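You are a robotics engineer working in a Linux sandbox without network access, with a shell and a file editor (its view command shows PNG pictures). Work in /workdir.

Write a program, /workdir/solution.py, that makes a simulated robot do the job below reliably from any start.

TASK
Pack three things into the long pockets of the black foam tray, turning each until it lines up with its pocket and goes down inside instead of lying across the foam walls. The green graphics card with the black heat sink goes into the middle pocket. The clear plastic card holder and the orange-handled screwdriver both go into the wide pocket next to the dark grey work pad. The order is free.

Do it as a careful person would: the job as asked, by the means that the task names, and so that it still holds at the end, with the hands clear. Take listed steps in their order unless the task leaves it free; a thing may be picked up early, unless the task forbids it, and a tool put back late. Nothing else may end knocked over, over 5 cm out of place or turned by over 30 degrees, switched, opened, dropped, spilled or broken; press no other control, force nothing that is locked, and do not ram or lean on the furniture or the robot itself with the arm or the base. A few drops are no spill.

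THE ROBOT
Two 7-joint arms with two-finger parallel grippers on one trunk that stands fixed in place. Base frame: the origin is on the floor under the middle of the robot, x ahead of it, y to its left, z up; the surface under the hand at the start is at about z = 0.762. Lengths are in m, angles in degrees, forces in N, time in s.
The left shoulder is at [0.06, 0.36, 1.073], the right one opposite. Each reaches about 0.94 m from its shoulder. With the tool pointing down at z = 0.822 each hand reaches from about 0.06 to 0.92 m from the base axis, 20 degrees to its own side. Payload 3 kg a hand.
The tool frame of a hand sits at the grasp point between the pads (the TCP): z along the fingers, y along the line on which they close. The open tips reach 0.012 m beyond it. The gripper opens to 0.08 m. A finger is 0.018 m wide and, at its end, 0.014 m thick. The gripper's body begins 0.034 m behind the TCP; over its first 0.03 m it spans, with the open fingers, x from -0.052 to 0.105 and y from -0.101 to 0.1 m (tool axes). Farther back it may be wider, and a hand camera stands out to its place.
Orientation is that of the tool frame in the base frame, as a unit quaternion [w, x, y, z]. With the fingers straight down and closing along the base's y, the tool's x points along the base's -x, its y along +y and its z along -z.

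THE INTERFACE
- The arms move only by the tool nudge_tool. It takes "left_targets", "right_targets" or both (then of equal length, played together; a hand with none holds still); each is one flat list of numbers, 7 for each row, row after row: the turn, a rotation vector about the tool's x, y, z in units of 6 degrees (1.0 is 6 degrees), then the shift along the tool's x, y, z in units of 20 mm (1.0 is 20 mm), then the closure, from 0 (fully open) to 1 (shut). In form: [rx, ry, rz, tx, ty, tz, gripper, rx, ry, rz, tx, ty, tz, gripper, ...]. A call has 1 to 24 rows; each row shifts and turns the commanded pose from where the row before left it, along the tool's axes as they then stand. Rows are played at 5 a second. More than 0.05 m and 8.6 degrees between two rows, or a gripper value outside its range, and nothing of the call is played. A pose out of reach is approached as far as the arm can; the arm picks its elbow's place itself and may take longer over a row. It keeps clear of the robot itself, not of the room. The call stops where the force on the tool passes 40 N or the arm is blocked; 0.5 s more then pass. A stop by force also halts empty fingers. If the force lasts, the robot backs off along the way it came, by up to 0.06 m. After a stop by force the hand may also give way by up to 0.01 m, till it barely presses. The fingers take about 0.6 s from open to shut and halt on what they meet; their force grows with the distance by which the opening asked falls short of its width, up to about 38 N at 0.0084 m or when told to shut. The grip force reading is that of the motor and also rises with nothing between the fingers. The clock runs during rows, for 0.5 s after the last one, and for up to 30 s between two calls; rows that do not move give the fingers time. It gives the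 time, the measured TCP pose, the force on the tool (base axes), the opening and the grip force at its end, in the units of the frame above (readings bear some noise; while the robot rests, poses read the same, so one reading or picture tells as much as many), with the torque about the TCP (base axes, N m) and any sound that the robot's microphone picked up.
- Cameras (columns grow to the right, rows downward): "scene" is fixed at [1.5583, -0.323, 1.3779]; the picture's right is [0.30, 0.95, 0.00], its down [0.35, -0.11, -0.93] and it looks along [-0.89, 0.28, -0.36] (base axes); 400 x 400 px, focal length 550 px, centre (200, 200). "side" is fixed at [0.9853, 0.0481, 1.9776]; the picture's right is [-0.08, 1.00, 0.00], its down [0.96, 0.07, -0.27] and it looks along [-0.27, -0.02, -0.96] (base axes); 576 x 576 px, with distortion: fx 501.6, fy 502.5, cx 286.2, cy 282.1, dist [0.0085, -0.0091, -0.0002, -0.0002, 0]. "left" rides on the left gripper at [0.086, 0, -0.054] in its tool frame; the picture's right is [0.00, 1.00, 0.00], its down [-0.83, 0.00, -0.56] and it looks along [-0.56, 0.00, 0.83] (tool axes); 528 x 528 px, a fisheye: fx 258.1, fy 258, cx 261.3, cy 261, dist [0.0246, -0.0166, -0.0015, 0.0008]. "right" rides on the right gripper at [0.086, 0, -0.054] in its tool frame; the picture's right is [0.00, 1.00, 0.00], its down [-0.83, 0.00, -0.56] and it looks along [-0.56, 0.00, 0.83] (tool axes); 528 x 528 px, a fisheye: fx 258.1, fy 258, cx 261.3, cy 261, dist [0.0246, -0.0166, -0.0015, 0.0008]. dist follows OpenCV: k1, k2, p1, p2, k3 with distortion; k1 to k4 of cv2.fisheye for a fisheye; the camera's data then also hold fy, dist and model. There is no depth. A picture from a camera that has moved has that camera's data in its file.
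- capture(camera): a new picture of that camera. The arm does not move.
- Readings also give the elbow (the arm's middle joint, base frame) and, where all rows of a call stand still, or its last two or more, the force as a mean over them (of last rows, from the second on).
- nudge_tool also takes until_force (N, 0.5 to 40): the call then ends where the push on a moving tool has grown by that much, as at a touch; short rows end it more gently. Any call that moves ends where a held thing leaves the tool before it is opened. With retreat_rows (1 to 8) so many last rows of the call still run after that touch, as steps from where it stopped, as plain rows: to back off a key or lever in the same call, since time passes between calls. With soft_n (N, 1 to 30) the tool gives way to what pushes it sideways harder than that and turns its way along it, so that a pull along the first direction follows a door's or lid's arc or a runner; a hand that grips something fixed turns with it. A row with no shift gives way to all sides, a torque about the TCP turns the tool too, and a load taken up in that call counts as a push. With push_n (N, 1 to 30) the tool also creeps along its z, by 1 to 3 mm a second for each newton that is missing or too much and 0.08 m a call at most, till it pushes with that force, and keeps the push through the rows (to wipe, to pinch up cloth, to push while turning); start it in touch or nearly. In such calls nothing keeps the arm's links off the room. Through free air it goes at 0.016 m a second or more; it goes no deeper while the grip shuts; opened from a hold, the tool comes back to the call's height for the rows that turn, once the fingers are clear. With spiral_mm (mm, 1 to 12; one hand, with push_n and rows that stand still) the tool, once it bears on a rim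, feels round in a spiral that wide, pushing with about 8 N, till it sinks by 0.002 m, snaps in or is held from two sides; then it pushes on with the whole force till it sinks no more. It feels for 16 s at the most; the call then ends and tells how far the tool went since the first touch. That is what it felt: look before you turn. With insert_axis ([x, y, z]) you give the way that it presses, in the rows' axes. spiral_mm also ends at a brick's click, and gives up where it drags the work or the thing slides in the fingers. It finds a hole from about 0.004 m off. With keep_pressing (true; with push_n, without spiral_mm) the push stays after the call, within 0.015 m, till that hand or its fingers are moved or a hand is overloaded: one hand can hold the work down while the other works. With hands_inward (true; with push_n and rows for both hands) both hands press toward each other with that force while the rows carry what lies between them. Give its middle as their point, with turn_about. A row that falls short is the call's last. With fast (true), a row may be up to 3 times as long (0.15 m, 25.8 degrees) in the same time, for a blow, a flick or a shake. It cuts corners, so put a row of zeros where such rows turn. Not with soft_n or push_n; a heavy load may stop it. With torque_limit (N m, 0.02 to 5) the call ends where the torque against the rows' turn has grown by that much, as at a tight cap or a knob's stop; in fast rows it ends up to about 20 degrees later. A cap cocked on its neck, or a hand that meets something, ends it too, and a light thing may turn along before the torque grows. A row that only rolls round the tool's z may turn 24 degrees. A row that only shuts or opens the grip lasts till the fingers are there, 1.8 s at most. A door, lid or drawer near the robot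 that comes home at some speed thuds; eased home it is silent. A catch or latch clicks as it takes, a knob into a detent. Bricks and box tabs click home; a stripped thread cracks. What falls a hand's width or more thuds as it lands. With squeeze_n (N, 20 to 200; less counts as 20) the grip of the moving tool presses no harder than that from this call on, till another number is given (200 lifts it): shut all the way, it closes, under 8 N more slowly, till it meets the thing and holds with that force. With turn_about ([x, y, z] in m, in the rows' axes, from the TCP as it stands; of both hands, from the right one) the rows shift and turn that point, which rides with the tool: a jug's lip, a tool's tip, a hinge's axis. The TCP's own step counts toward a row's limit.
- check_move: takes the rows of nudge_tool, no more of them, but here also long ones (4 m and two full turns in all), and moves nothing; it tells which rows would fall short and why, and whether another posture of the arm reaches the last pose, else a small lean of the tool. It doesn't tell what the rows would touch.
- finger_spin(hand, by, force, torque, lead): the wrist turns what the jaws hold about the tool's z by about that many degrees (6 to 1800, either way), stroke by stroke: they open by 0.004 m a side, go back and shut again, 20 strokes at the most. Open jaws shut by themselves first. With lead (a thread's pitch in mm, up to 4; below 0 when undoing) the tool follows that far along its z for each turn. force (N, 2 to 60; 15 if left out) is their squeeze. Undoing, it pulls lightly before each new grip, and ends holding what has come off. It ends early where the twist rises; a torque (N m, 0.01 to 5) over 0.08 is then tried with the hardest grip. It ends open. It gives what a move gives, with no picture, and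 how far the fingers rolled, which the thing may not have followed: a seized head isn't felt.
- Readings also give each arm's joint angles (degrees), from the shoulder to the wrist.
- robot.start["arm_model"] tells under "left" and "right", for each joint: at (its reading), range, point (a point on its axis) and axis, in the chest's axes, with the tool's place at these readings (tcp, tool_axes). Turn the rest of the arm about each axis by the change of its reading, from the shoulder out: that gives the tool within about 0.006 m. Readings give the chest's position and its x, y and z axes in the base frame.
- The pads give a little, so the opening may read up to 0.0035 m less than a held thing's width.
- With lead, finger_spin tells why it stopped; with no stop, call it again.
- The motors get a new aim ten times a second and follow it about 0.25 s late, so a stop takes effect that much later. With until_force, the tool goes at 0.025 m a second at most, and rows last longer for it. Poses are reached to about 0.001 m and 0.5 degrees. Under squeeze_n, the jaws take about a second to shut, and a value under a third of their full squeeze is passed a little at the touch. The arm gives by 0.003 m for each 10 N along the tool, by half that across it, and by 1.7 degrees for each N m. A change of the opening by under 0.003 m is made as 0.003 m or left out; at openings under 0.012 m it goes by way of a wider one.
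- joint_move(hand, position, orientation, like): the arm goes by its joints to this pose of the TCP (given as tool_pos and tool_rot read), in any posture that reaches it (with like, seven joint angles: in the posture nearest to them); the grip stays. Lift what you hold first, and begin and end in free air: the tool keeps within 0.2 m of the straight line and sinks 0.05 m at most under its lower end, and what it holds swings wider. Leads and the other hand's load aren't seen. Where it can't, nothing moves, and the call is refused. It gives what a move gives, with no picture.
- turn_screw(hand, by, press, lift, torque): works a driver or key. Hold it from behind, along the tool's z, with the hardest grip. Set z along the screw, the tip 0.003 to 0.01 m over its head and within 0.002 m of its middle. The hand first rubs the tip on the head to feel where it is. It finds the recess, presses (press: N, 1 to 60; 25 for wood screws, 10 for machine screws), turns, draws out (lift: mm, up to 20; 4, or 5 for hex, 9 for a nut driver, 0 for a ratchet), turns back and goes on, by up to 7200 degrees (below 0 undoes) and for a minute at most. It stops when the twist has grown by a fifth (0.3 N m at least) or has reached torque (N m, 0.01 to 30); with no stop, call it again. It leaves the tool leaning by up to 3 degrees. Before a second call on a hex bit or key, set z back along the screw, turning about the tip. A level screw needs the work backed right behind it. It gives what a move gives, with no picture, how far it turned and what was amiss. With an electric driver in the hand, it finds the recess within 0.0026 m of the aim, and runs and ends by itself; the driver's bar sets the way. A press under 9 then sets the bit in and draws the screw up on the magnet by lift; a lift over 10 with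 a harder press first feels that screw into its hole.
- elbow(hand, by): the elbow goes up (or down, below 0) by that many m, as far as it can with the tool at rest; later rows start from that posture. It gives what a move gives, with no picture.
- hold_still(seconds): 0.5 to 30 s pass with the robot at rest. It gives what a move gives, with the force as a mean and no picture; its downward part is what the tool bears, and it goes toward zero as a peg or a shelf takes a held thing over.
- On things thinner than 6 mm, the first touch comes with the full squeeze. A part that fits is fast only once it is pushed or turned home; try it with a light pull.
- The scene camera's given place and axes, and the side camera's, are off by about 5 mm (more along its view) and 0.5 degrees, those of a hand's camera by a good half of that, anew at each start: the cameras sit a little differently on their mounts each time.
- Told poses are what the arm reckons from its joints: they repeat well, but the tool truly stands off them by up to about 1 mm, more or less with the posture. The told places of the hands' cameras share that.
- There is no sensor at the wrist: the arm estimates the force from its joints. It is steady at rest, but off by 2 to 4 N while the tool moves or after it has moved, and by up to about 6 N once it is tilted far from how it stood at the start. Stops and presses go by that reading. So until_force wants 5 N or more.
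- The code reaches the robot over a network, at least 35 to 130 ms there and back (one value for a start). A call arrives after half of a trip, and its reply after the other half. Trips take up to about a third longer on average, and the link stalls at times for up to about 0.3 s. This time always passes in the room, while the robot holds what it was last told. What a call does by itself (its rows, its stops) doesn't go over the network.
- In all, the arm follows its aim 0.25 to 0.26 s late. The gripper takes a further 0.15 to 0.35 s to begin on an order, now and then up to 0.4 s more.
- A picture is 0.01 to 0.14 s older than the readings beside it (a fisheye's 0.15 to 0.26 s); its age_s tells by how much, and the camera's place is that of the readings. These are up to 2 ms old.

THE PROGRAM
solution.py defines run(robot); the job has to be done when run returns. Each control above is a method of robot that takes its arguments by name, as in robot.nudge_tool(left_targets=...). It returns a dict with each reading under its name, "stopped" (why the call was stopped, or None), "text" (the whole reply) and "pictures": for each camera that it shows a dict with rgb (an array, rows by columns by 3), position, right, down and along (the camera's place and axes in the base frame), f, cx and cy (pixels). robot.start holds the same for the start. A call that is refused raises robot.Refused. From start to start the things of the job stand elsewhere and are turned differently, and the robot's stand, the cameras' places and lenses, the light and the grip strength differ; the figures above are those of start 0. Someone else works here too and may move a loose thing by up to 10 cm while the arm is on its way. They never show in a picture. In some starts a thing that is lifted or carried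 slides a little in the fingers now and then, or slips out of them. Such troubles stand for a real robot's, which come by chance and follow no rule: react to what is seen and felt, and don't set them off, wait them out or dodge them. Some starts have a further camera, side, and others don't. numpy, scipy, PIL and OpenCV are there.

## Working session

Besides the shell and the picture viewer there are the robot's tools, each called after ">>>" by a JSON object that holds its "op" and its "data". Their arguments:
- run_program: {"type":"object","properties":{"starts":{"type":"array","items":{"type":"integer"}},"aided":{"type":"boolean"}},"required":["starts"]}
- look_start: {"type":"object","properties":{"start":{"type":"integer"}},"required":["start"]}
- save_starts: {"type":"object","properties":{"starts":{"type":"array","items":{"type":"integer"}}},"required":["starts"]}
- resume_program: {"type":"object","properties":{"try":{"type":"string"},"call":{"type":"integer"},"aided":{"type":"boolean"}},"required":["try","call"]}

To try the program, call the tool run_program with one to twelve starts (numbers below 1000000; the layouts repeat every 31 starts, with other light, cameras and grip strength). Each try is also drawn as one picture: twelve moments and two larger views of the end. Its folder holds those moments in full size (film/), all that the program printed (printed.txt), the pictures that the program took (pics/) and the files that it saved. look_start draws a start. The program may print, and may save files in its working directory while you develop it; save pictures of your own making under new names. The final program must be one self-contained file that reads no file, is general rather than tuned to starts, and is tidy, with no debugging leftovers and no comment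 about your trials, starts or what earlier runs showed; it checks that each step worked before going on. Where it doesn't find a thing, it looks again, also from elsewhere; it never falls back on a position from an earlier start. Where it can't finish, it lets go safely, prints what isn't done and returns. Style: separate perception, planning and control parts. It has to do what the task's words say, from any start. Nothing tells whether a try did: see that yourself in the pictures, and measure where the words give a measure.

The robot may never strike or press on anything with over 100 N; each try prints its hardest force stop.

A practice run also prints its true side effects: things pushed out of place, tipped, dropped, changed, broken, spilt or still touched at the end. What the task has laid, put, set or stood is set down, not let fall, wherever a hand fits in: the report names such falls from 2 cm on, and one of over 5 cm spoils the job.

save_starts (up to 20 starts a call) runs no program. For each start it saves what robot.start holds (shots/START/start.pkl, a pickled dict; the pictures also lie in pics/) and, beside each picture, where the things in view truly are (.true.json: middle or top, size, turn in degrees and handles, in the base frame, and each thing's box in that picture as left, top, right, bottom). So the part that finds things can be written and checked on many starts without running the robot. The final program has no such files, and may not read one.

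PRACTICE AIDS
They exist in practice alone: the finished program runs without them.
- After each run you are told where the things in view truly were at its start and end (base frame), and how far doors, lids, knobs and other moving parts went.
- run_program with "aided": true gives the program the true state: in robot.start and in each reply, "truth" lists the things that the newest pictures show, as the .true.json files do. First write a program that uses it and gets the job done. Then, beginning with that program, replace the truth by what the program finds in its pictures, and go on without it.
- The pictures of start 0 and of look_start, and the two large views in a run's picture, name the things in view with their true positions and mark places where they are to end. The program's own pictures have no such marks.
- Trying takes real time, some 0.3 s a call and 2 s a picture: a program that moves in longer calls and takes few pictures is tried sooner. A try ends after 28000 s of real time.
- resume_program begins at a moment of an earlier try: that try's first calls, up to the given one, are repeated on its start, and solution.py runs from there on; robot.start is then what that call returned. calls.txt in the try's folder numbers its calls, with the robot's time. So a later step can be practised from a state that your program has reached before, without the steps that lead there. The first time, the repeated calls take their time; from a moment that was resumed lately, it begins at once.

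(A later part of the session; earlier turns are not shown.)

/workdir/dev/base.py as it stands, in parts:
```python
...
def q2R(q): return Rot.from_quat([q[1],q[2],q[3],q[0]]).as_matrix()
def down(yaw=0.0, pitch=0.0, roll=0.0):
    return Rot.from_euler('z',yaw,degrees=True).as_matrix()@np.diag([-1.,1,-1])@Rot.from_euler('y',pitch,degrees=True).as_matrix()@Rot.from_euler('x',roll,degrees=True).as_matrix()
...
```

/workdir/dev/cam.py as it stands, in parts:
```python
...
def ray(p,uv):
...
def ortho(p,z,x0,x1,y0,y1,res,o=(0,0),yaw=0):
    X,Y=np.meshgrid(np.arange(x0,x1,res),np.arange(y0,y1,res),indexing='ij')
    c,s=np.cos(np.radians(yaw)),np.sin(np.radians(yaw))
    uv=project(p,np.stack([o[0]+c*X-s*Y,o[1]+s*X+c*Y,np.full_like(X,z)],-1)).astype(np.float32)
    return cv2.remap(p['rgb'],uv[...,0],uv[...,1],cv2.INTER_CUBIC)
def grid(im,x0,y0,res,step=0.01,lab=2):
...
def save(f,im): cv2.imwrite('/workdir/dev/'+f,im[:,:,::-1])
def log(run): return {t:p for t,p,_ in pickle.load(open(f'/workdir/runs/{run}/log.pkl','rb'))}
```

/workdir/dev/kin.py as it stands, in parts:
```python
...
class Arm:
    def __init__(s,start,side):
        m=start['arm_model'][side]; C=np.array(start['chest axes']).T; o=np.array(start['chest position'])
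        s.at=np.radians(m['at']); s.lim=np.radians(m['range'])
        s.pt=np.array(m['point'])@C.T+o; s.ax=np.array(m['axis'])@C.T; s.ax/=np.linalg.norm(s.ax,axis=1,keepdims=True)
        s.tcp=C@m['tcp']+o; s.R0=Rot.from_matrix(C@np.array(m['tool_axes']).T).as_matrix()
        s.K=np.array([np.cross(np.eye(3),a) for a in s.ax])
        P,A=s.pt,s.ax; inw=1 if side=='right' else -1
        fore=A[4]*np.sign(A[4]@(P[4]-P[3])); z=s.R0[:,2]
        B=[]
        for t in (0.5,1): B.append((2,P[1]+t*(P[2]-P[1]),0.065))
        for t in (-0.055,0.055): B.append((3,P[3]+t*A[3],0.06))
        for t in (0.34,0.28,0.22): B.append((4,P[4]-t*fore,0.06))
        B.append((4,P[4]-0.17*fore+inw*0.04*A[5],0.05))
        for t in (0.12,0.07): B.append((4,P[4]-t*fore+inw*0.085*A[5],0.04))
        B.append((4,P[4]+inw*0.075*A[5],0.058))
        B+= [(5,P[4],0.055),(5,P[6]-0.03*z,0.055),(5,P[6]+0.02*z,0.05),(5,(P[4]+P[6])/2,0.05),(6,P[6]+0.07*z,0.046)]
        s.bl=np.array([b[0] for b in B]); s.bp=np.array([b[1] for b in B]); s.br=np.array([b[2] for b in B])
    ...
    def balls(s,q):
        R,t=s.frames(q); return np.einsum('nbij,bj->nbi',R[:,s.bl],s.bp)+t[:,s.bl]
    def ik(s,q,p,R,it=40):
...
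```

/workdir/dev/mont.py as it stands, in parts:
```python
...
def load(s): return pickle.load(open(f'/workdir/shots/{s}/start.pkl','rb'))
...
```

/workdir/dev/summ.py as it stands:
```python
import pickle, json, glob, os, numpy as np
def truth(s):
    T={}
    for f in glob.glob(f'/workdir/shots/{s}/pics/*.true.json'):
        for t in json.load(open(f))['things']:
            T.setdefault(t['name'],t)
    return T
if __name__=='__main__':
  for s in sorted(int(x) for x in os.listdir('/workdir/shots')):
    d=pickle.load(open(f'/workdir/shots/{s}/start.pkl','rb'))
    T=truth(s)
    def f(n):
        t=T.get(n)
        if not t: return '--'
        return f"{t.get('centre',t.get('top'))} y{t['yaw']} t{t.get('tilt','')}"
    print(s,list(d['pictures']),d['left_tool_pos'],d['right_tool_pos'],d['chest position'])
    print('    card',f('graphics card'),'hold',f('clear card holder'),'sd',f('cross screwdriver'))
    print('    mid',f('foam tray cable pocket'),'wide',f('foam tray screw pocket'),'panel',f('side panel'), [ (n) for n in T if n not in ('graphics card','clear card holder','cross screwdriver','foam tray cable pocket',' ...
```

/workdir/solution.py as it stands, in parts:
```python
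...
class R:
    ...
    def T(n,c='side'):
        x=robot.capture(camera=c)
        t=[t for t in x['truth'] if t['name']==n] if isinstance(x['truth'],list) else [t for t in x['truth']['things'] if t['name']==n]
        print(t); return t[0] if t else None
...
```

View /workdir/dev/m.png

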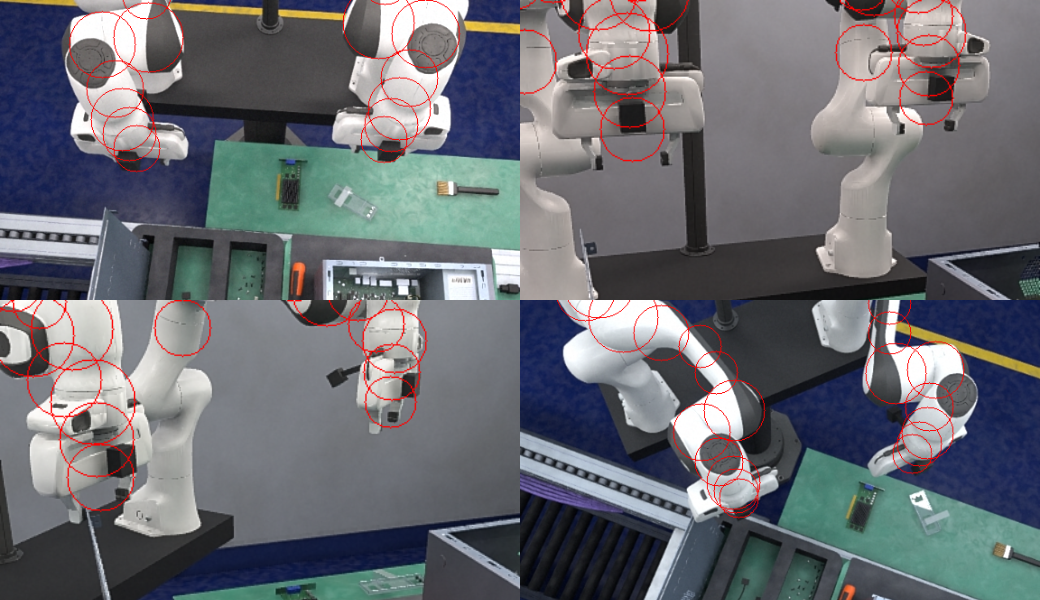

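```bash
cd /workdir/dev; python3 - <<'E'
import re
s=open('kin.py').read()
s=s.replace("B+= [(5,P[4],0.055),(5,P[6]-0.03*z,0.055),(5,P[6]+0.02*z,0.05),(5,(P[4]+P[6])/2,0.05),(6,P[6]+0.07*z,0.046)]","H=s.tcp-0.207*z\n        B+= [(5,P[4],0.055),(5,H-0.03*z,0.052),(5,H+0.01*z,0.05),(5,(P[4]+H)/2,0.05),(6,H+0.055*z,0.047)]")
open('kin.py','w').write(s)
E
python3 - <<'E'
from kin import *; from cam import *; from base import q2R
import pickle
L=pickle.load(open(f'/workdir/runs/003_start0/log.pkl','rb'))
for tag,P,r in L:
    h='left' if tag in('table',) or tag[:4] in('card','hold') else 'right'
    R=q2R(r[h+'_tool_rot']); print(tag,np.round(R.T@(P['position']-r[h+'_tool_pos']),4),np.round(R.T@P['along'],4),P['age_s'])
# station-frame ortho from side cameras at several heights
from summ import truth
ims=[]
for s,z in ((0,1.04),(7,1.04),(7,1.092)):
    st=pickle.load(open(f'/workdir/shots/{s}/start.pkl','rb')); t=truth(s)['foam tray screw pocket']; yaw=t['yaw']+90
    o=np.array(t['top'][:2])-0.2685*np.array([np.cos(np.radians(yaw)),np.sin(np.radians(yaw))])
    ims.append(grid(ortho(st['pictures']['side'],z,-0.1,0.6,-0.36,0.36,0.001,o,yaw),-0.1,-0.36,0.001,0.02))
save('m.png',np.hstack(ims))
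E
```

```text
table [ 0.0853 -0.0002 -0.0543] [-5.616e-01 -4.000e-04  8.274e-01] 0.191
card_top [ 0.0853  0.     -0.0542] [-0.5609 -0.0012  0.828 ] 0.223
card_near [ 0.0852 -0.0002 -0.0544] [-5.609e-01 -5.000e-04  8.278e-01] 0.22
card_b [ 0.0867 -0.001  -0.0545] [-5.630e-01  2.000e-04  8.264e-01] 0.219
card_c [ 0.0867 -0.0007 -0.0544] [-5.627e-01  4.000e-04  8.267e-01] 0.216
hold_a [ 0.0858 -0.0005 -0.0542] [-0.5625  0.0012  0.8268] 0.214
hold_b [ 0.0863 -0.0008 -0.0542] [-5.633e-01 -2.000e-04  8.263e-01] 0.212
hold_c [ 0.0853  0.0002 -0.0539] [-0.5627  0.001   0.8267] 0.2
hold_d [ 0.0857 -0.0002 -0.0542] [-0.5616 -0.0015  0.8275] 0.198
tray_hi [ 0.0867  0.0015 -0.0546] [-5.620e-01  2.000e-04  8.271e-01] 0.162
tray_hi2 [ 0.0865  0.0013 -0.0544] [-5.617e-01 -3.000e-04  8.273e-01] 0.154
wide1 [ 0.0872  0.0014 -0.0544] [-5.617e-01 -4.000e-04  8.273e-01] 0.155
wide2 [ 0.0865  0.0012 -0.0543] [-5.611e-01  1.000e-04  8.277e-01] 0.176
mid [ 0.087   0.0016 -0.0543] [-0.5617 -0.0013  0.8273] 0.174
sd [ 0.0869  0.0019 -0.0545] [-5.618e-01  7.000e-04  8.273e-01] 0.172
```

View /workdir/dev/m.png

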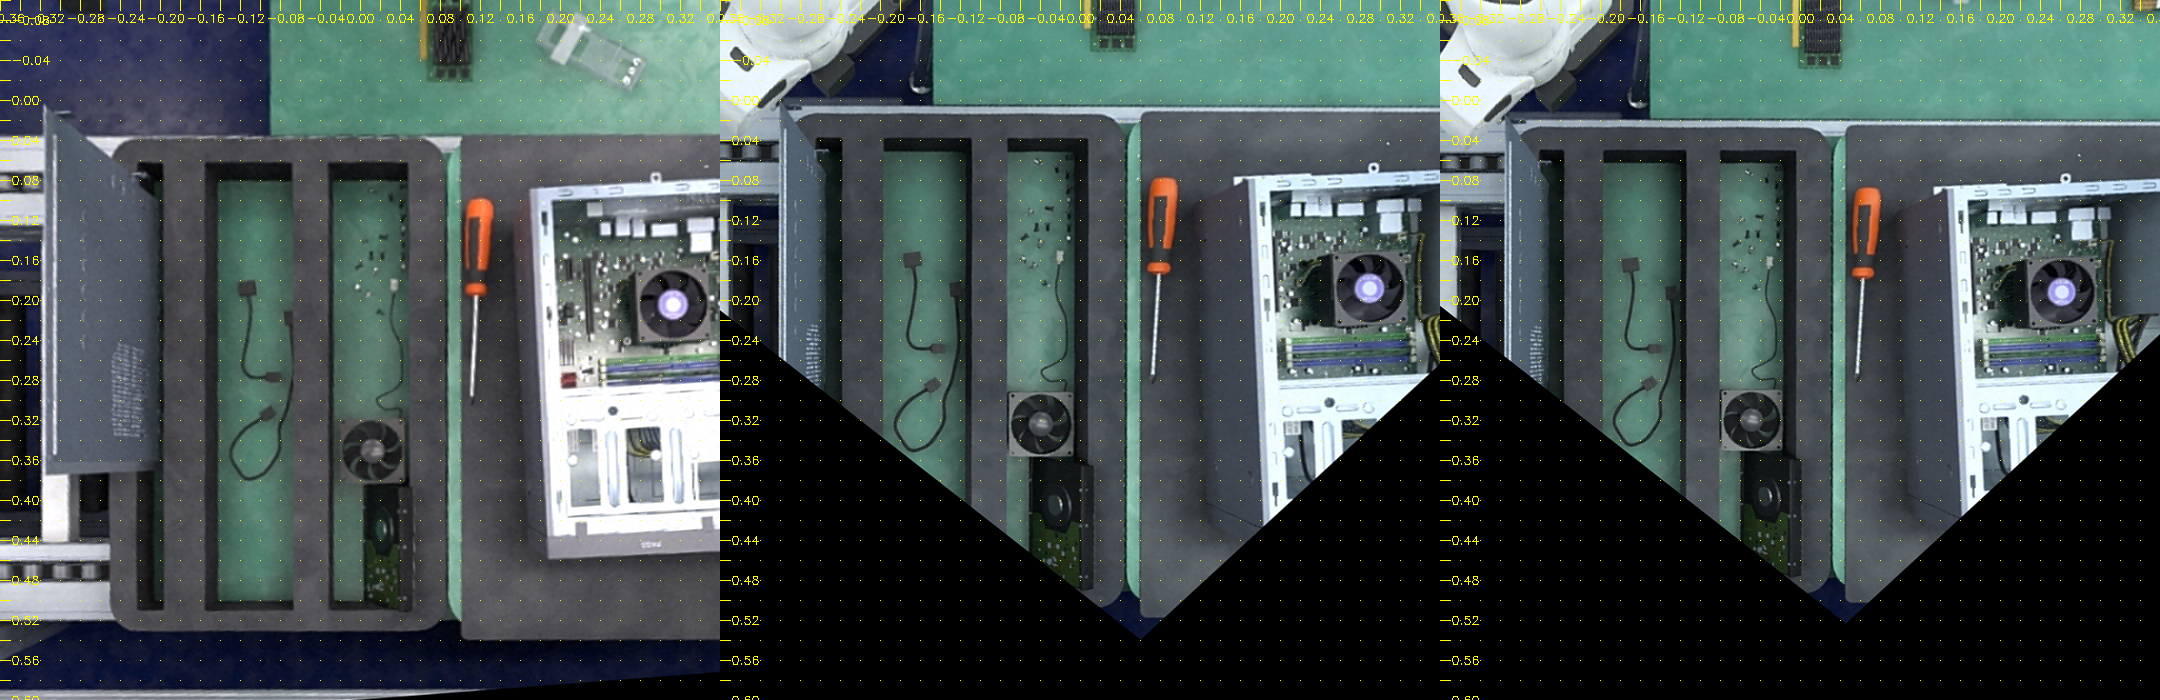

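```bash
cd /workdir/dev; grep -n "0.873" ../runs/005_start0/printed.txt | cut -c200-330; cat > feas.py <<'E'
from kin import *; from cam import *; from base import q2R, down
from summ import truth
import pickle, itertools
def rz(a): return Rot.from_euler('z',a,degrees=True).as_matrix()
def rx(a): return Rot.from_euler('x',a,degrees=True).as_matrix()
def ry(a): return Rot.from_euler('y',a,degrees=True).as_matrix()
def station(s):
    t=truth(s)['foam tray screw pocket']; yaw=t['yaw']+90
    return np.r_[np.array(t['top'][:2])-0.2685*rz(yaw)[:2,0],0],rz(yaw)
def boxpts(lo,hi,d):
    g=[np.linspace(a,b,max(2,int(np.ceil((b-a)/d))+1)) for a,b in zip(lo,hi)]
    P=np.stack(np.meshgrid(*g,indexing='ij'),-1).reshape(-1,3)
    return P[(np.isclose(P,lo)|np.isclose(P,hi)).sum(1)>=1]
def hand(w):
    H=[boxpts([-.02,-.102,-.115],[.02,.102,-.034],.01),boxpts([-.052,-.018,-.082],[-.02,.018,-.045],.012),boxpts([.07,-.016,-.085],[.105,.016,-.05],.012)]
    for s in (1,-1):
        for z,o in ((.011,.014),(-.005,.015),(-.022,.026),(-.034,.026)):
            H.append(np.array([[x,s*(w/2+y),z] for x in(-.009,.009) for y in (0,o)]))
    return np.vstack(H)
BOX=dict(pad=([-.03,.09,.7],[.58,.7,.859],0),w1=([-.03,.0485,.7],[.56,.09,.856],0),w2=([-.03,-.09,.7],[.56,-.0485,.856],0),w3=([-.03,-.31,.7],[.56,-.196,.856],0),near=([-.03,-.31,.7],[0,.09,.856],0),
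 pc=([.085,.167,.7],[.5,.55,1.04],3),panel=([.015,-.3,.7],[.375,-.262,1.092],0))
def sd(P,r=0):
    out={}
    for k,(lo,hi,a) in BOX.items():
        Q=P@rz(a); d=np.maximum(np.array(lo)-Q,Q-np.array(hi))
        out[k]=(np.linalg.norm(np.maximum(d,0),axis=-1)+np.minimum(d.max(-1),0)-r).min(-1)
    return out
if __name__=='__main__':
  for s in (5,1,2):
    st=pickle.load(open(f'/workdir/shots/{s}/start.pkl','rb')); o,S=station(s); A=Arm(st,'right')
    a=rz(-2.6)[:,0]; rear=np.array([0.1735,0.127,0.871])-0.121*a+[0,0,0.003]
    C=list(itertools.product((0.012,0.016,0.02),range(0,51,5),range(0,41,4),(0,-10,10),(0,180)))
    P=[];R=[]
    for d,pit,rol,yw,fl in C:
        Rm=rz(-2.6)@rx(rol)@down(0,-pit)@rz(yw)@rz(fl); R.append(Rm); P.append(rear+d*a-0.003*Rm[:,2])
    P=np.array(P);R=np.array(R)
    q0=np.radians([[10,40,0,70,0,60,15+(45 if c[4]==0 else -135)] for c in C])
    q,e=A.ik(q0,P@S.T+o,S@R,80)
    H=sd(np.einsum('nij,kj->nki',R,hand(0.042))+P[:,None]); B=sd((A.balls(q)-o)@S,A.br)
    hc=np.min(list(H.values()),0); bc=np.min(list(B.values()),0)
    ok=np.where((e<0.0005)&(hc>-0.002)&(bc>0))[0]; print('start',s,len(ok))
    for i in sorted(ok,key=lambda i:-min(hc[i],0.003)*1000+C[i][2]*0.02-C[i][0]*100)[:10]:
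        print(C[i],np.degrees(q[i]).round(),{k:round(v[i]*1000,1) for k,v in H.items() if v[i]<0.01},round(bc[i],3))
E
python3 feas.py
```

```text
ow's line, as far along as the tool got F [-0.9, 0.6, 0.7] w 0.0423 q [42.4, 51.1, -4.1, 76.8, -31.5, 33.7, 66.9] []
start 5 0
start 1 36
(0.02, 50, 12, -10, 180) [ 37.  77. -24.  38. -31.  53. -86.] {'pad': np.float64(0.4), 'w1': np.float64(8.4), 'pc': np.float64(4.5)} 0.067
(0.02, 45, 12, -10, 180) [ 35.  75. -21.  39. -28.  51. -90.] {'pad': np.float64(0.0), 'w1': np.float64(8.4), 'pc': np.float64(4.3)} 0.075
(0.016, 50, 12, -10, 180) [ 37.  76. -24.  39. -31.  53. -86.] {'pad': np.float64(0.4), 'w1': np.float64(8.6), 'pc': np.float64(4.1)} 0.067
(0.02, 40, 12, -10, 180) [ 33.  74. -18.  40. -25.  51. -94.] {'pad': np.float64(-0.2), 'w1': np.float64(8.4), 'pc': np.float64(4.1)} 0.073
(0.02, 40, 12, -10, 0) [ 33.  74. -18.  40. -25.  51.  86.] {'pad': np.float64(-0.3), 'w1': np.float64(8.4), 'pc': np.float64(4.1)} 0.073
(0.016, 45, 12, -10, 180) [ 36.  74. -21.  41. -29.  51. -89.] {'pad': np.float64(0.0), 'w1': np.float64(8.5), 'pc': np.float64(3.9)} 0.076
(0.012, 50, 12, -10, 180) [ 38.  75. -24.  40. -32.  52. -85.] {'pad': np.float64(0.4), 'w1': np.float64(8.7), 'pc': np.float64(4.3)} 0.068
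(0.02, 35, 12, -10, 0) [ 31.  73. -15.  39. -22.  51.  82.] {'pad': np.float64(-0.5), 'w1': np.float64(8.4), 'pc': np.float64(4.0)} 0.065
(0.02, 35, 12, -10, 180) [ 31.  73. -15.  39. -22.  51. -98.] {'pad': np.float64(-0.5), 'w1': np.float64(8.4), 'pc': np.float64(4.0)} 0.065
(0.02, 30, 12, -10, 0) [ 29.  73. -12.  37. -19.  52.  78.] {'pad': np.float64(-0.6), 'w1': np.float64(8.4), 'pc': np.float64(3.8)} 0.057
start 2 148
(0.02, 50, 8, -10, 180) [ 41.  73. -23.  43. -33.  57. -86.] {'pad': np.float64(2.8), 'w1': np.float64(8.9), 'pc': np.float64(4.2)} 0.068
(0.02, 45, 8, -10, 180) [ 39.  71. -20.  44. -30.  56. -89.] {'pad': np.float64(2.4), 'w1': np.float64(8.7), 'pc': np.float64(4.1)} 0.077
(0.016, 50, 8, -10, 180) [ 41.  73. -23.  44. -33.  57. -85.] {'pad': np.float64(2.8), 'w1': np.float64(9.0), 'pc': np.float64(3.9)} 0.069
(0.02, 40, 8, -10, 180) [ 37.  70. -17.  45. -27.  55. -92.] {'pad': np.float64(2.1), 'w1': np.float64(8.6), 'pc': np.float64(4.0)} 0.069
(0.016, 45, 8, -10, 180) [ 40.  71. -20.  45. -31.  56. -88.] {'pad': np.float64(2.4), 'w1': np.float64(8.9), 'pc': np.float64(3.7)} 0.077
(0.012, 50, 8, -10, 180) [ 42.  72. -23.  44. -33.  57. -85.] {'pad': np.float64(2.8), 'w1': np.float64(9.2), 'pc': np.float64(4.1)} 0.069
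(0.02, 35, 8, -10, 0) [ 35.  69. -14.  44. -24.  55.  84.] {'pad': np.float64(1.9), 'w1': np.float64(8.5), 'pc': np.float64(3.9)} 0.06
(0.02, 35, 8, -10, 180) [ 35.  69. -14.  44. -24.  55. -96.] {'pad': np.float64(1.9), 'w1': np.float64(8.5), 'pc': np.float64(3.9)} 0.06
(0.02, 30, 8, -10, 0) [ 33.  69. -11.  43. -21.  56.  80.] {'pad': np.float64(1.7), 'w1': np.float64(8.5), 'pc': np.float64(3.7)} 0.051
(0.02, 30, 8, -10, 180) [  33.   69.  -11.   43.  -21.   56. -100.] {'pad': np.float64(1.7), 'w1': np.float64(8.5), 'pc': np.float64(3.7)} 0.051
```

```bash
cd /workdir/dev; cat > feas2.py <<'E'
from feas import *
def hand(w):
    H=[boxpts([-.016,-.098,-.04],[.016,.098,-.034],.01),boxpts([-.02,-.102,-.115],[.02,.102,-.04],.01),boxpts([-.052,-.018,-.082],[-.02,.018,-.045],.012),boxpts([.07,-.016,-.085],[.105,.016,-.05],.012)]
    for s in (1,-1):
        for z,o in ((.011,.014),(-.005,.015),(-.022,.026),(-.034,.026)):
            H.append(np.array([[x,s*(w/2+y),z] for x in(-.009,.009) for y in (0,o)]))
    return np.vstack(H)
BOX['pad']=([-.03,.106,.7],[.58,.7,.858],0)
for s in (5,1,2,18):
    st=pickle.load(open(f'/workdir/shots/{s}/start.pkl','rb')); o,S=station(s); A=Arm(st,'right')
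    a=rz(-2.6)[:,0]; rear=np.array([0.1735,0.127,0.871])-0.121*a+[0,0,0.003]
    C=list(itertools.product((0.015,0.02),range(20,56,5),range(0,21,4),(0,5,10,15,20),(180,)))
    P=[];R=[]
    for d,pit,rol,yw,fl in C:
        Rm=rz(-2.6+yw)@rx(rol)@down(0,-pit)@rz(fl); R.append(Rm); P.append(rear+d*a-0.004*Rm[:,2])
    P=np.array(P);R=np.array(R)
    q0=np.radians([[10,40,0,70,0,60,-120] for c in C])
    q,e=A.ik(q0,P@S.T+o,S@R,80)
    H=sd(np.einsum('nij,kj->nki',R,hand(0.044))+P[:,None]); B=sd((A.balls(q)-o)@S,A.br)
    hc=np.min(list(H.values()),0); bc=np.min(list(B.values()),0)
    ok=np.where((e<0.0005)&(hc>0.0)&(bc>0))[0]; print('start',s,len(ok))
    for yw in (0,5,10,15,20):
      for i in sorted([i for i in ok if C[i][3]==yw],key=lambda i:-min(hc[i],0.003)*1000+C[i][2]*0.02-C[i][0]*100)[:2]:
        print(C[i],np.degrees(q[i]).round(),{k:float(round(v[i]*1000,1)) for k,v in H.items() if v[i]<0.01},round(bc[i],3))
E
python3 feas2.py
```

```text
start 5 86
(0.015, 45, 12, 5, 180) [ 30.  81. -22.  29. -24.  49. -89.] {'pad': 0.4, 'w1': 8.9, 'pc': 4.1} 0.077
(0.015, 50, 12, 5, 180) [ 32.  81. -26.  31. -27.  48. -84.] {'pad': 0.3, 'w1': 9.0, 'pc': 4.3} 0.069
(0.02, 50, 8, 10, 180) [ 31.  79. -24.  34. -28.  45. -90.] {'pad': 1.7, 'w1': 7.9, 'pc': 3.3} 0.067
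(0.015, 45, 8, 10, 180) [ 30.  78. -21.  34. -25.  46. -95.] {'pad': 1.7, 'w1': 8.0, 'pc': 3.4} 0.078
(0.015, 50, 0, 15, 180) [  30.   82.  -22.   28.  -29.   50. -101.] {'pad': 4.6, 'w1': 9.3, 'pc': 5.7} 0.071
(0.015, 45, 4, 15, 180) [  29.   77.  -19.   36.  -27.   45. -101.] {'pad': 3.2, 'w1': 8.3, 'pc': 5.5} 0.078
(0.02, 45, 0, 20, 180) [  28.   77.  -18.   36.  -28.   44. -108.] {'pad': 4.7, 'w1': 9.5, 'pc': 4.0} 0.073
(0.02, 50, 0, 20, 180) [  31.   75.  -22.   42.  -32.   39. -101.] {'pad': 4.6, 'w1': 9.7, 'pc': 4.2} 0.062
start 1 210
(0.02, 30, 12, 0, 180) [ 30.  73. -13.  38. -17.  52. -93.] {'pad': 1.1, 'w1': 8.8, 'pc': 1.5} 0.058
(0.015, 25, 12, 0, 180) [ 28.  73. -10.  37. -14.  53. -96.] {'pad': 1.5, 'w1': 9.0, 'pc': 2.3} 0.053
(0.02, 50, 4, 5, 180) [ 35.  80. -23.  30. -29.  57. -88.] {'pad': 3.1, 'w1': 7.7, 'pc': 3.8} 0.07
(0.015, 45, 4, 5, 180) [ 34.  80. -20.  29. -26.  59. -92.] {'pad': 3.2, 'w1': 7.9, 'pc': 3.2} 0.08
(0.02, 50, 4, 10, 180) [ 37.  72. -24.  46. -32.  47. -88.] {'pad': 3.1, 'w1': 7.9, 'pc': 2.9} 0.07
(0.02, 45, 4, 10, 180) [ 35.  72. -20.  44. -29.  48. -92.] {'pad': 3.2, 'w1': 7.8, 'pc': 2.8} 0.079
(0.015, 35, 0, 15, 180) [  30.   75.  -12.   34.  -23.   55. -108.] {'pad': 5.1, 'w1': 9.3, 'pc': 5.5} 0.065
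(0.015, 40, 0, 15, 180) [  33.   72.  -16.   42.  -27.   50. -103.] {'pad': 4.9, 'w1': 9.2, 'pc': 5.4} 0.076
(0.02, 30, 0, 20, 180) [  27.   76.   -8.   31.  -19.   56. -117.] {'pad': 5.4, 'w1': 9.5, 'pc': 4.0} 0.053
(0.02, 35, 0, 20, 180) [  30.   71.  -11.   43.  -24.   48. -112.] {'pad': 5.1, 'w1': 9.4, 'pc': 3.9} 0.064
start 2 276
(0.02, 45, 4, 0, 180) [ 38.  78. -20.  31. -27.  64. -85.] {'pad': 3.2, 'w1': 7.8, 'pc': 4.1} 0.075
(0.02, 50, 4, 0, 180) [ 39.  80. -23.  30. -30.  65. -82.] {'pad': 3.1, 'w1': 7.7, 'pc': 3.7} 0.07
(0.02, 40, 0, 5, 180) [ 36.  78. -16.  30. -25.  65. -95.] {'pad': 4.9, 'w1': 8.8, 'pc': 3.5} 0.066
(0.02, 45, 0, 5, 180) [ 38.  75. -19.  36. -29.  62. -90.] {'pad': 4.7, 'w1': 8.7, 'pc': 3.5} 0.075
(0.02, 50, 4, 10, 180) [ 43.  67. -24.  55. -35.  46. -82.] {'pad': 3.1, 'w1': 7.9, 'pc': 2.9} 0.07
(0.02, 45, 4, 10, 180) [ 40.  66. -21.  54. -31.  47. -87.] {'pad': 3.2, 'w1': 7.8, 'pc': 2.8} 0.079
(0.015, 25, 0, 15, 180) [  31.   71.   -7.   38.  -18.   60. -111.] {'pad': 5.9, 'w1': 9.6, 'pc': 5.7} 0.043
(0.015, 30, 0, 15, 180) [  33.   68.   -9.   46.  -22.   55. -106.] {'pad': 5.4, 'w1': 9.4, 'pc': 5.5} 0.055
(0.02, 25, 0, 20, 180) [  30.   68.   -6.   44.  -19.   55. -115.] {'pad': 5.9, 'w1': 9.7, 'pc': 4.2} 0.042
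(0.02, 30, 0, 20, 180) [  32.   65.   -9.   50.  -23.   50. -111.] {'pad': 5.4, 'w1': 9.5, 'pc': 4.0} 0.053
start 18 310
(0.02, 45, 0, 0, 180) [ 33.  70. -21.  46. -29.  55. -90.] {'pad': 4.7, 'w1': 8.8, 'pc': 3.3} 0.072
(0.02, 50, 0, 0, 180) [ 35.  71. -24.  48. -32.  54. -86.] {'pad': 4.6, 'w1': 8.7, 'pc': 4.0} 0.07
(0.02, 30, 0, 5, 180) [  26.   69.  -12.   44.  -20.   56. -105.] {'pad': 5.4, 'w1': 9.2, 'pc': 3.1} 0.045
(0.02, 35, 0, 5, 180) [  28.   67.  -15.   49.  -23.   53. -101.] {'pad': 5.1, 'w1': 9.0, 'pc': 3.5} 0.056
(0.02, 50, 4, 10, 180) [ 38.  64. -28.  64. -35.  35. -85.] {'pad': 3.1, 'w1': 7.9, 'pc': 2.9} 0.07
(0.02, 45, 4, 10, 180) [ 34.  62. -23.  63. -31.  36. -91.] {'pad': 3.2, 'w1': 7.8, 'pc': 2.8} 0.079
(0.015, 20, 0, 15, 180) [  21.   68.   -4.   43.  -14.   58. -121.] {'pad': 6.3, 'w1': 9.9, 'pc': 6.0} 0.032
(0.015, 25, 0, 15, 180) [  23.   64.   -7.   51.  -17.   51. -117.] {'pad': 5.9, 'w1': 9.6, 'pc': 5.7} 0.043
(0.02, 20, 0, 20, 180) [  20.   67.   -3.   45.  -14.   55. -126.] {'pad': 6.3, 'w1': 9.9, 'pc': 4.0} 0.031
(0.02, 25, 0, 20, 180) [  22.   63.   -6.   53.  -18.   48. -122.] {'pad': 5.9, 'w1': 9.7, 'pc': 4.2} 0.042
```

```bash
cd /workdir/dev; python3 - <<'E'
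from cam import *; from base import q2R
import pickle
L=pickle.load(open(f'/workdir/runs/003_start0/log.pkl','rb'))
tag,P,r=[x for x in L if x[0]=='hold_c'][0]
def zoom(im,u0,u1,v0,v1,k):
    z=cv2.resize(im[v0:v1,u0:u1],None,fx=k,fy=k,interpolation=cv2.INTER_CUBIC)
    for u in range(-(-u0//10)*10,u1,10):
        for v in range(-(-v0//10)*10,v1,10): cv2.circle(z,(int((u-u0+.5)*k),int((v-v0+.5)*k)),1,(255,255,0),-1)
        cv2.putText(z,str(u),(int((u-u0+.5)*k)-12,10),0,0.35,(255,255,0),1)
    for v in range(-(-v0//10)*10,v1,10): cv2.putText(z,str(v),(0,int((v-v0+.5)*k)+4),0,0.35,(255,255,0),1)
    return z
a=np.hstack([zoom(P['rgb'],60,190,320,450,5),zoom(P['rgb'],340,470,320,450,5)])
M=log('005_start0'); N=log('003_start0')
b=[grid(ortho(p,0.873,-0.13,0.13,-0.03,0.03,0.0002,(0.806,0.125),-2.6),-0.13,-0.03,0.0002).transpose(1,0,2) for p in (N['tray_hi2'],N['sd'])]
save('m.png',np.vstack([a]+[x[:,:1300] for x in b]))
E
```

```text
(no output)
```

View /workdir/dev/m.png

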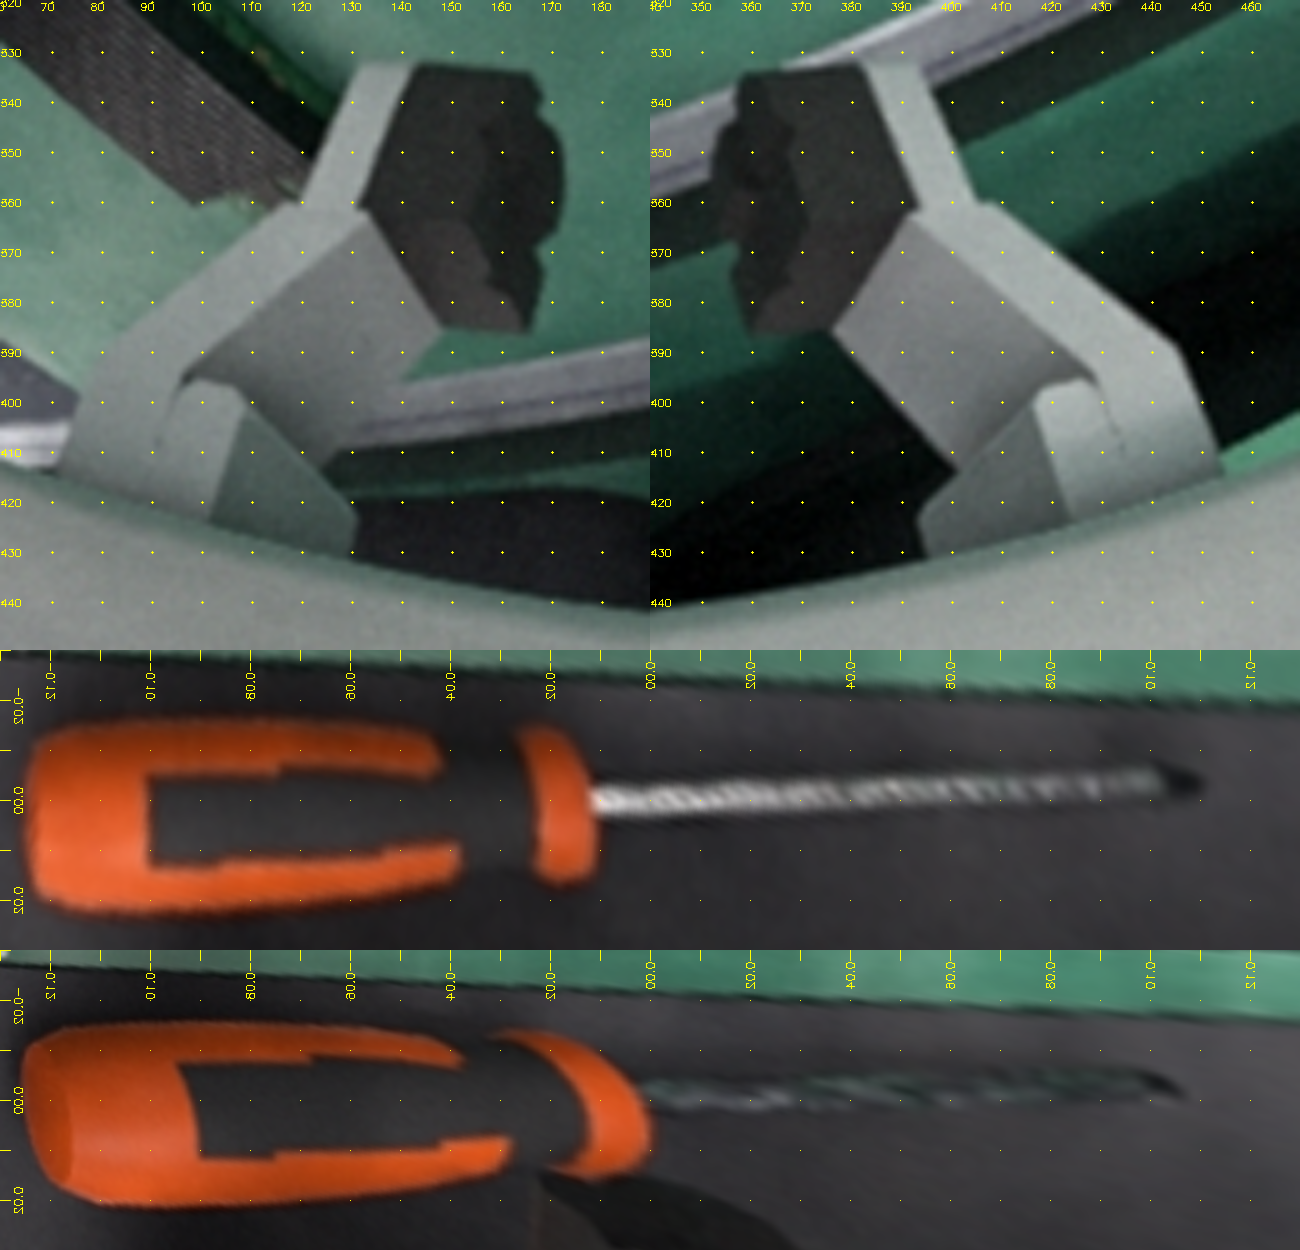

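```bash
cd /workdir/dev; python3 - <<'E'
from cam import *; from base import q2R
import pickle
L=pickle.load(open(f'/workdir/runs/003_start0/log.pkl','rb'))
tag,P,r=[x for x in L if x[0]=='hold_c'][0]
R=q2R(r['left_tool_rot']); Q=dict(P); Q['position']=np.array([0.086,0,-0.054]); Q['right']=np.array([0,1,0.]); Q['along']=np.array([-0.5623,0,0.8269]); Q['down']=np.array([-0.8269,0,-0.5623])
def onx(uv,x):
    d=ray(Q,np.array(uv,float)); return Q['position']+d*(x-Q['position'][0])/d[0]
for n,l,rr,x in (('tip outer',(131.5,332),(393.5,332.5),.009),('tip pad',(143,332.5),(382,332.5),.009),('tip inner',(166,334),(358,334),.009),('pad base',(132,361),(393,361),.009),('neck outer',(120,360),(405,360),.009),('pad back',(149,385),(376,385.5),-.009),('pad back in',(166,386),(359.5,386),-.009),('knee0',(116,360),(408,360),.0105),('knee',(80,389),(445,389),.0105),('root',(71,413),(455,414),.0105),('inner back',(124,413),(401,413.5),-.0105)):
    a,b=onx(l,x),onx(rr,x); print(n,'y %.4f z %.4f mid %.4f'%((b[1]-a[1])/2,(a[2]+b[2])/2,(a[1]+b[1])/2))
for uv in ((60,411),(130,431),(190,441),(335,442),(400,430),(468,410)): print(np.round(onx(uv,0.018),4))
E
```

```text
tip outer y 0.0535 z 0.0075 mid 0.0005
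tip pad y 0.0482 z 0.0079 mid 0.0005
tip inner y 0.0378 z 0.0081 mid 0.0003
pad base y 0.0481 z -0.0064 mid 0.0005
neck outer y 0.0533 z -0.0067 mid 0.0005
pad back y 0.0473 z -0.0064 mid 0.0005
pad back in y 0.0398 z -0.0057 mid 0.0006
knee0 y 0.0538 z -0.0078 mid 0.0003
knee y 0.0642 z -0.0231 mid 0.0005
root y 0.0640 z -0.0335 mid 0.0006
inner back y 0.0556 z -0.0208 mid 0.0005
[ 0.018  -0.0617 -0.0358]
[ 0.018  -0.0354 -0.0356]
[ 0.018  -0.0181 -0.0355]
[ 0.018   0.0187 -0.0359]
[ 0.018   0.0377 -0.0358]
[ 0.018   0.0641 -0.0362]
```

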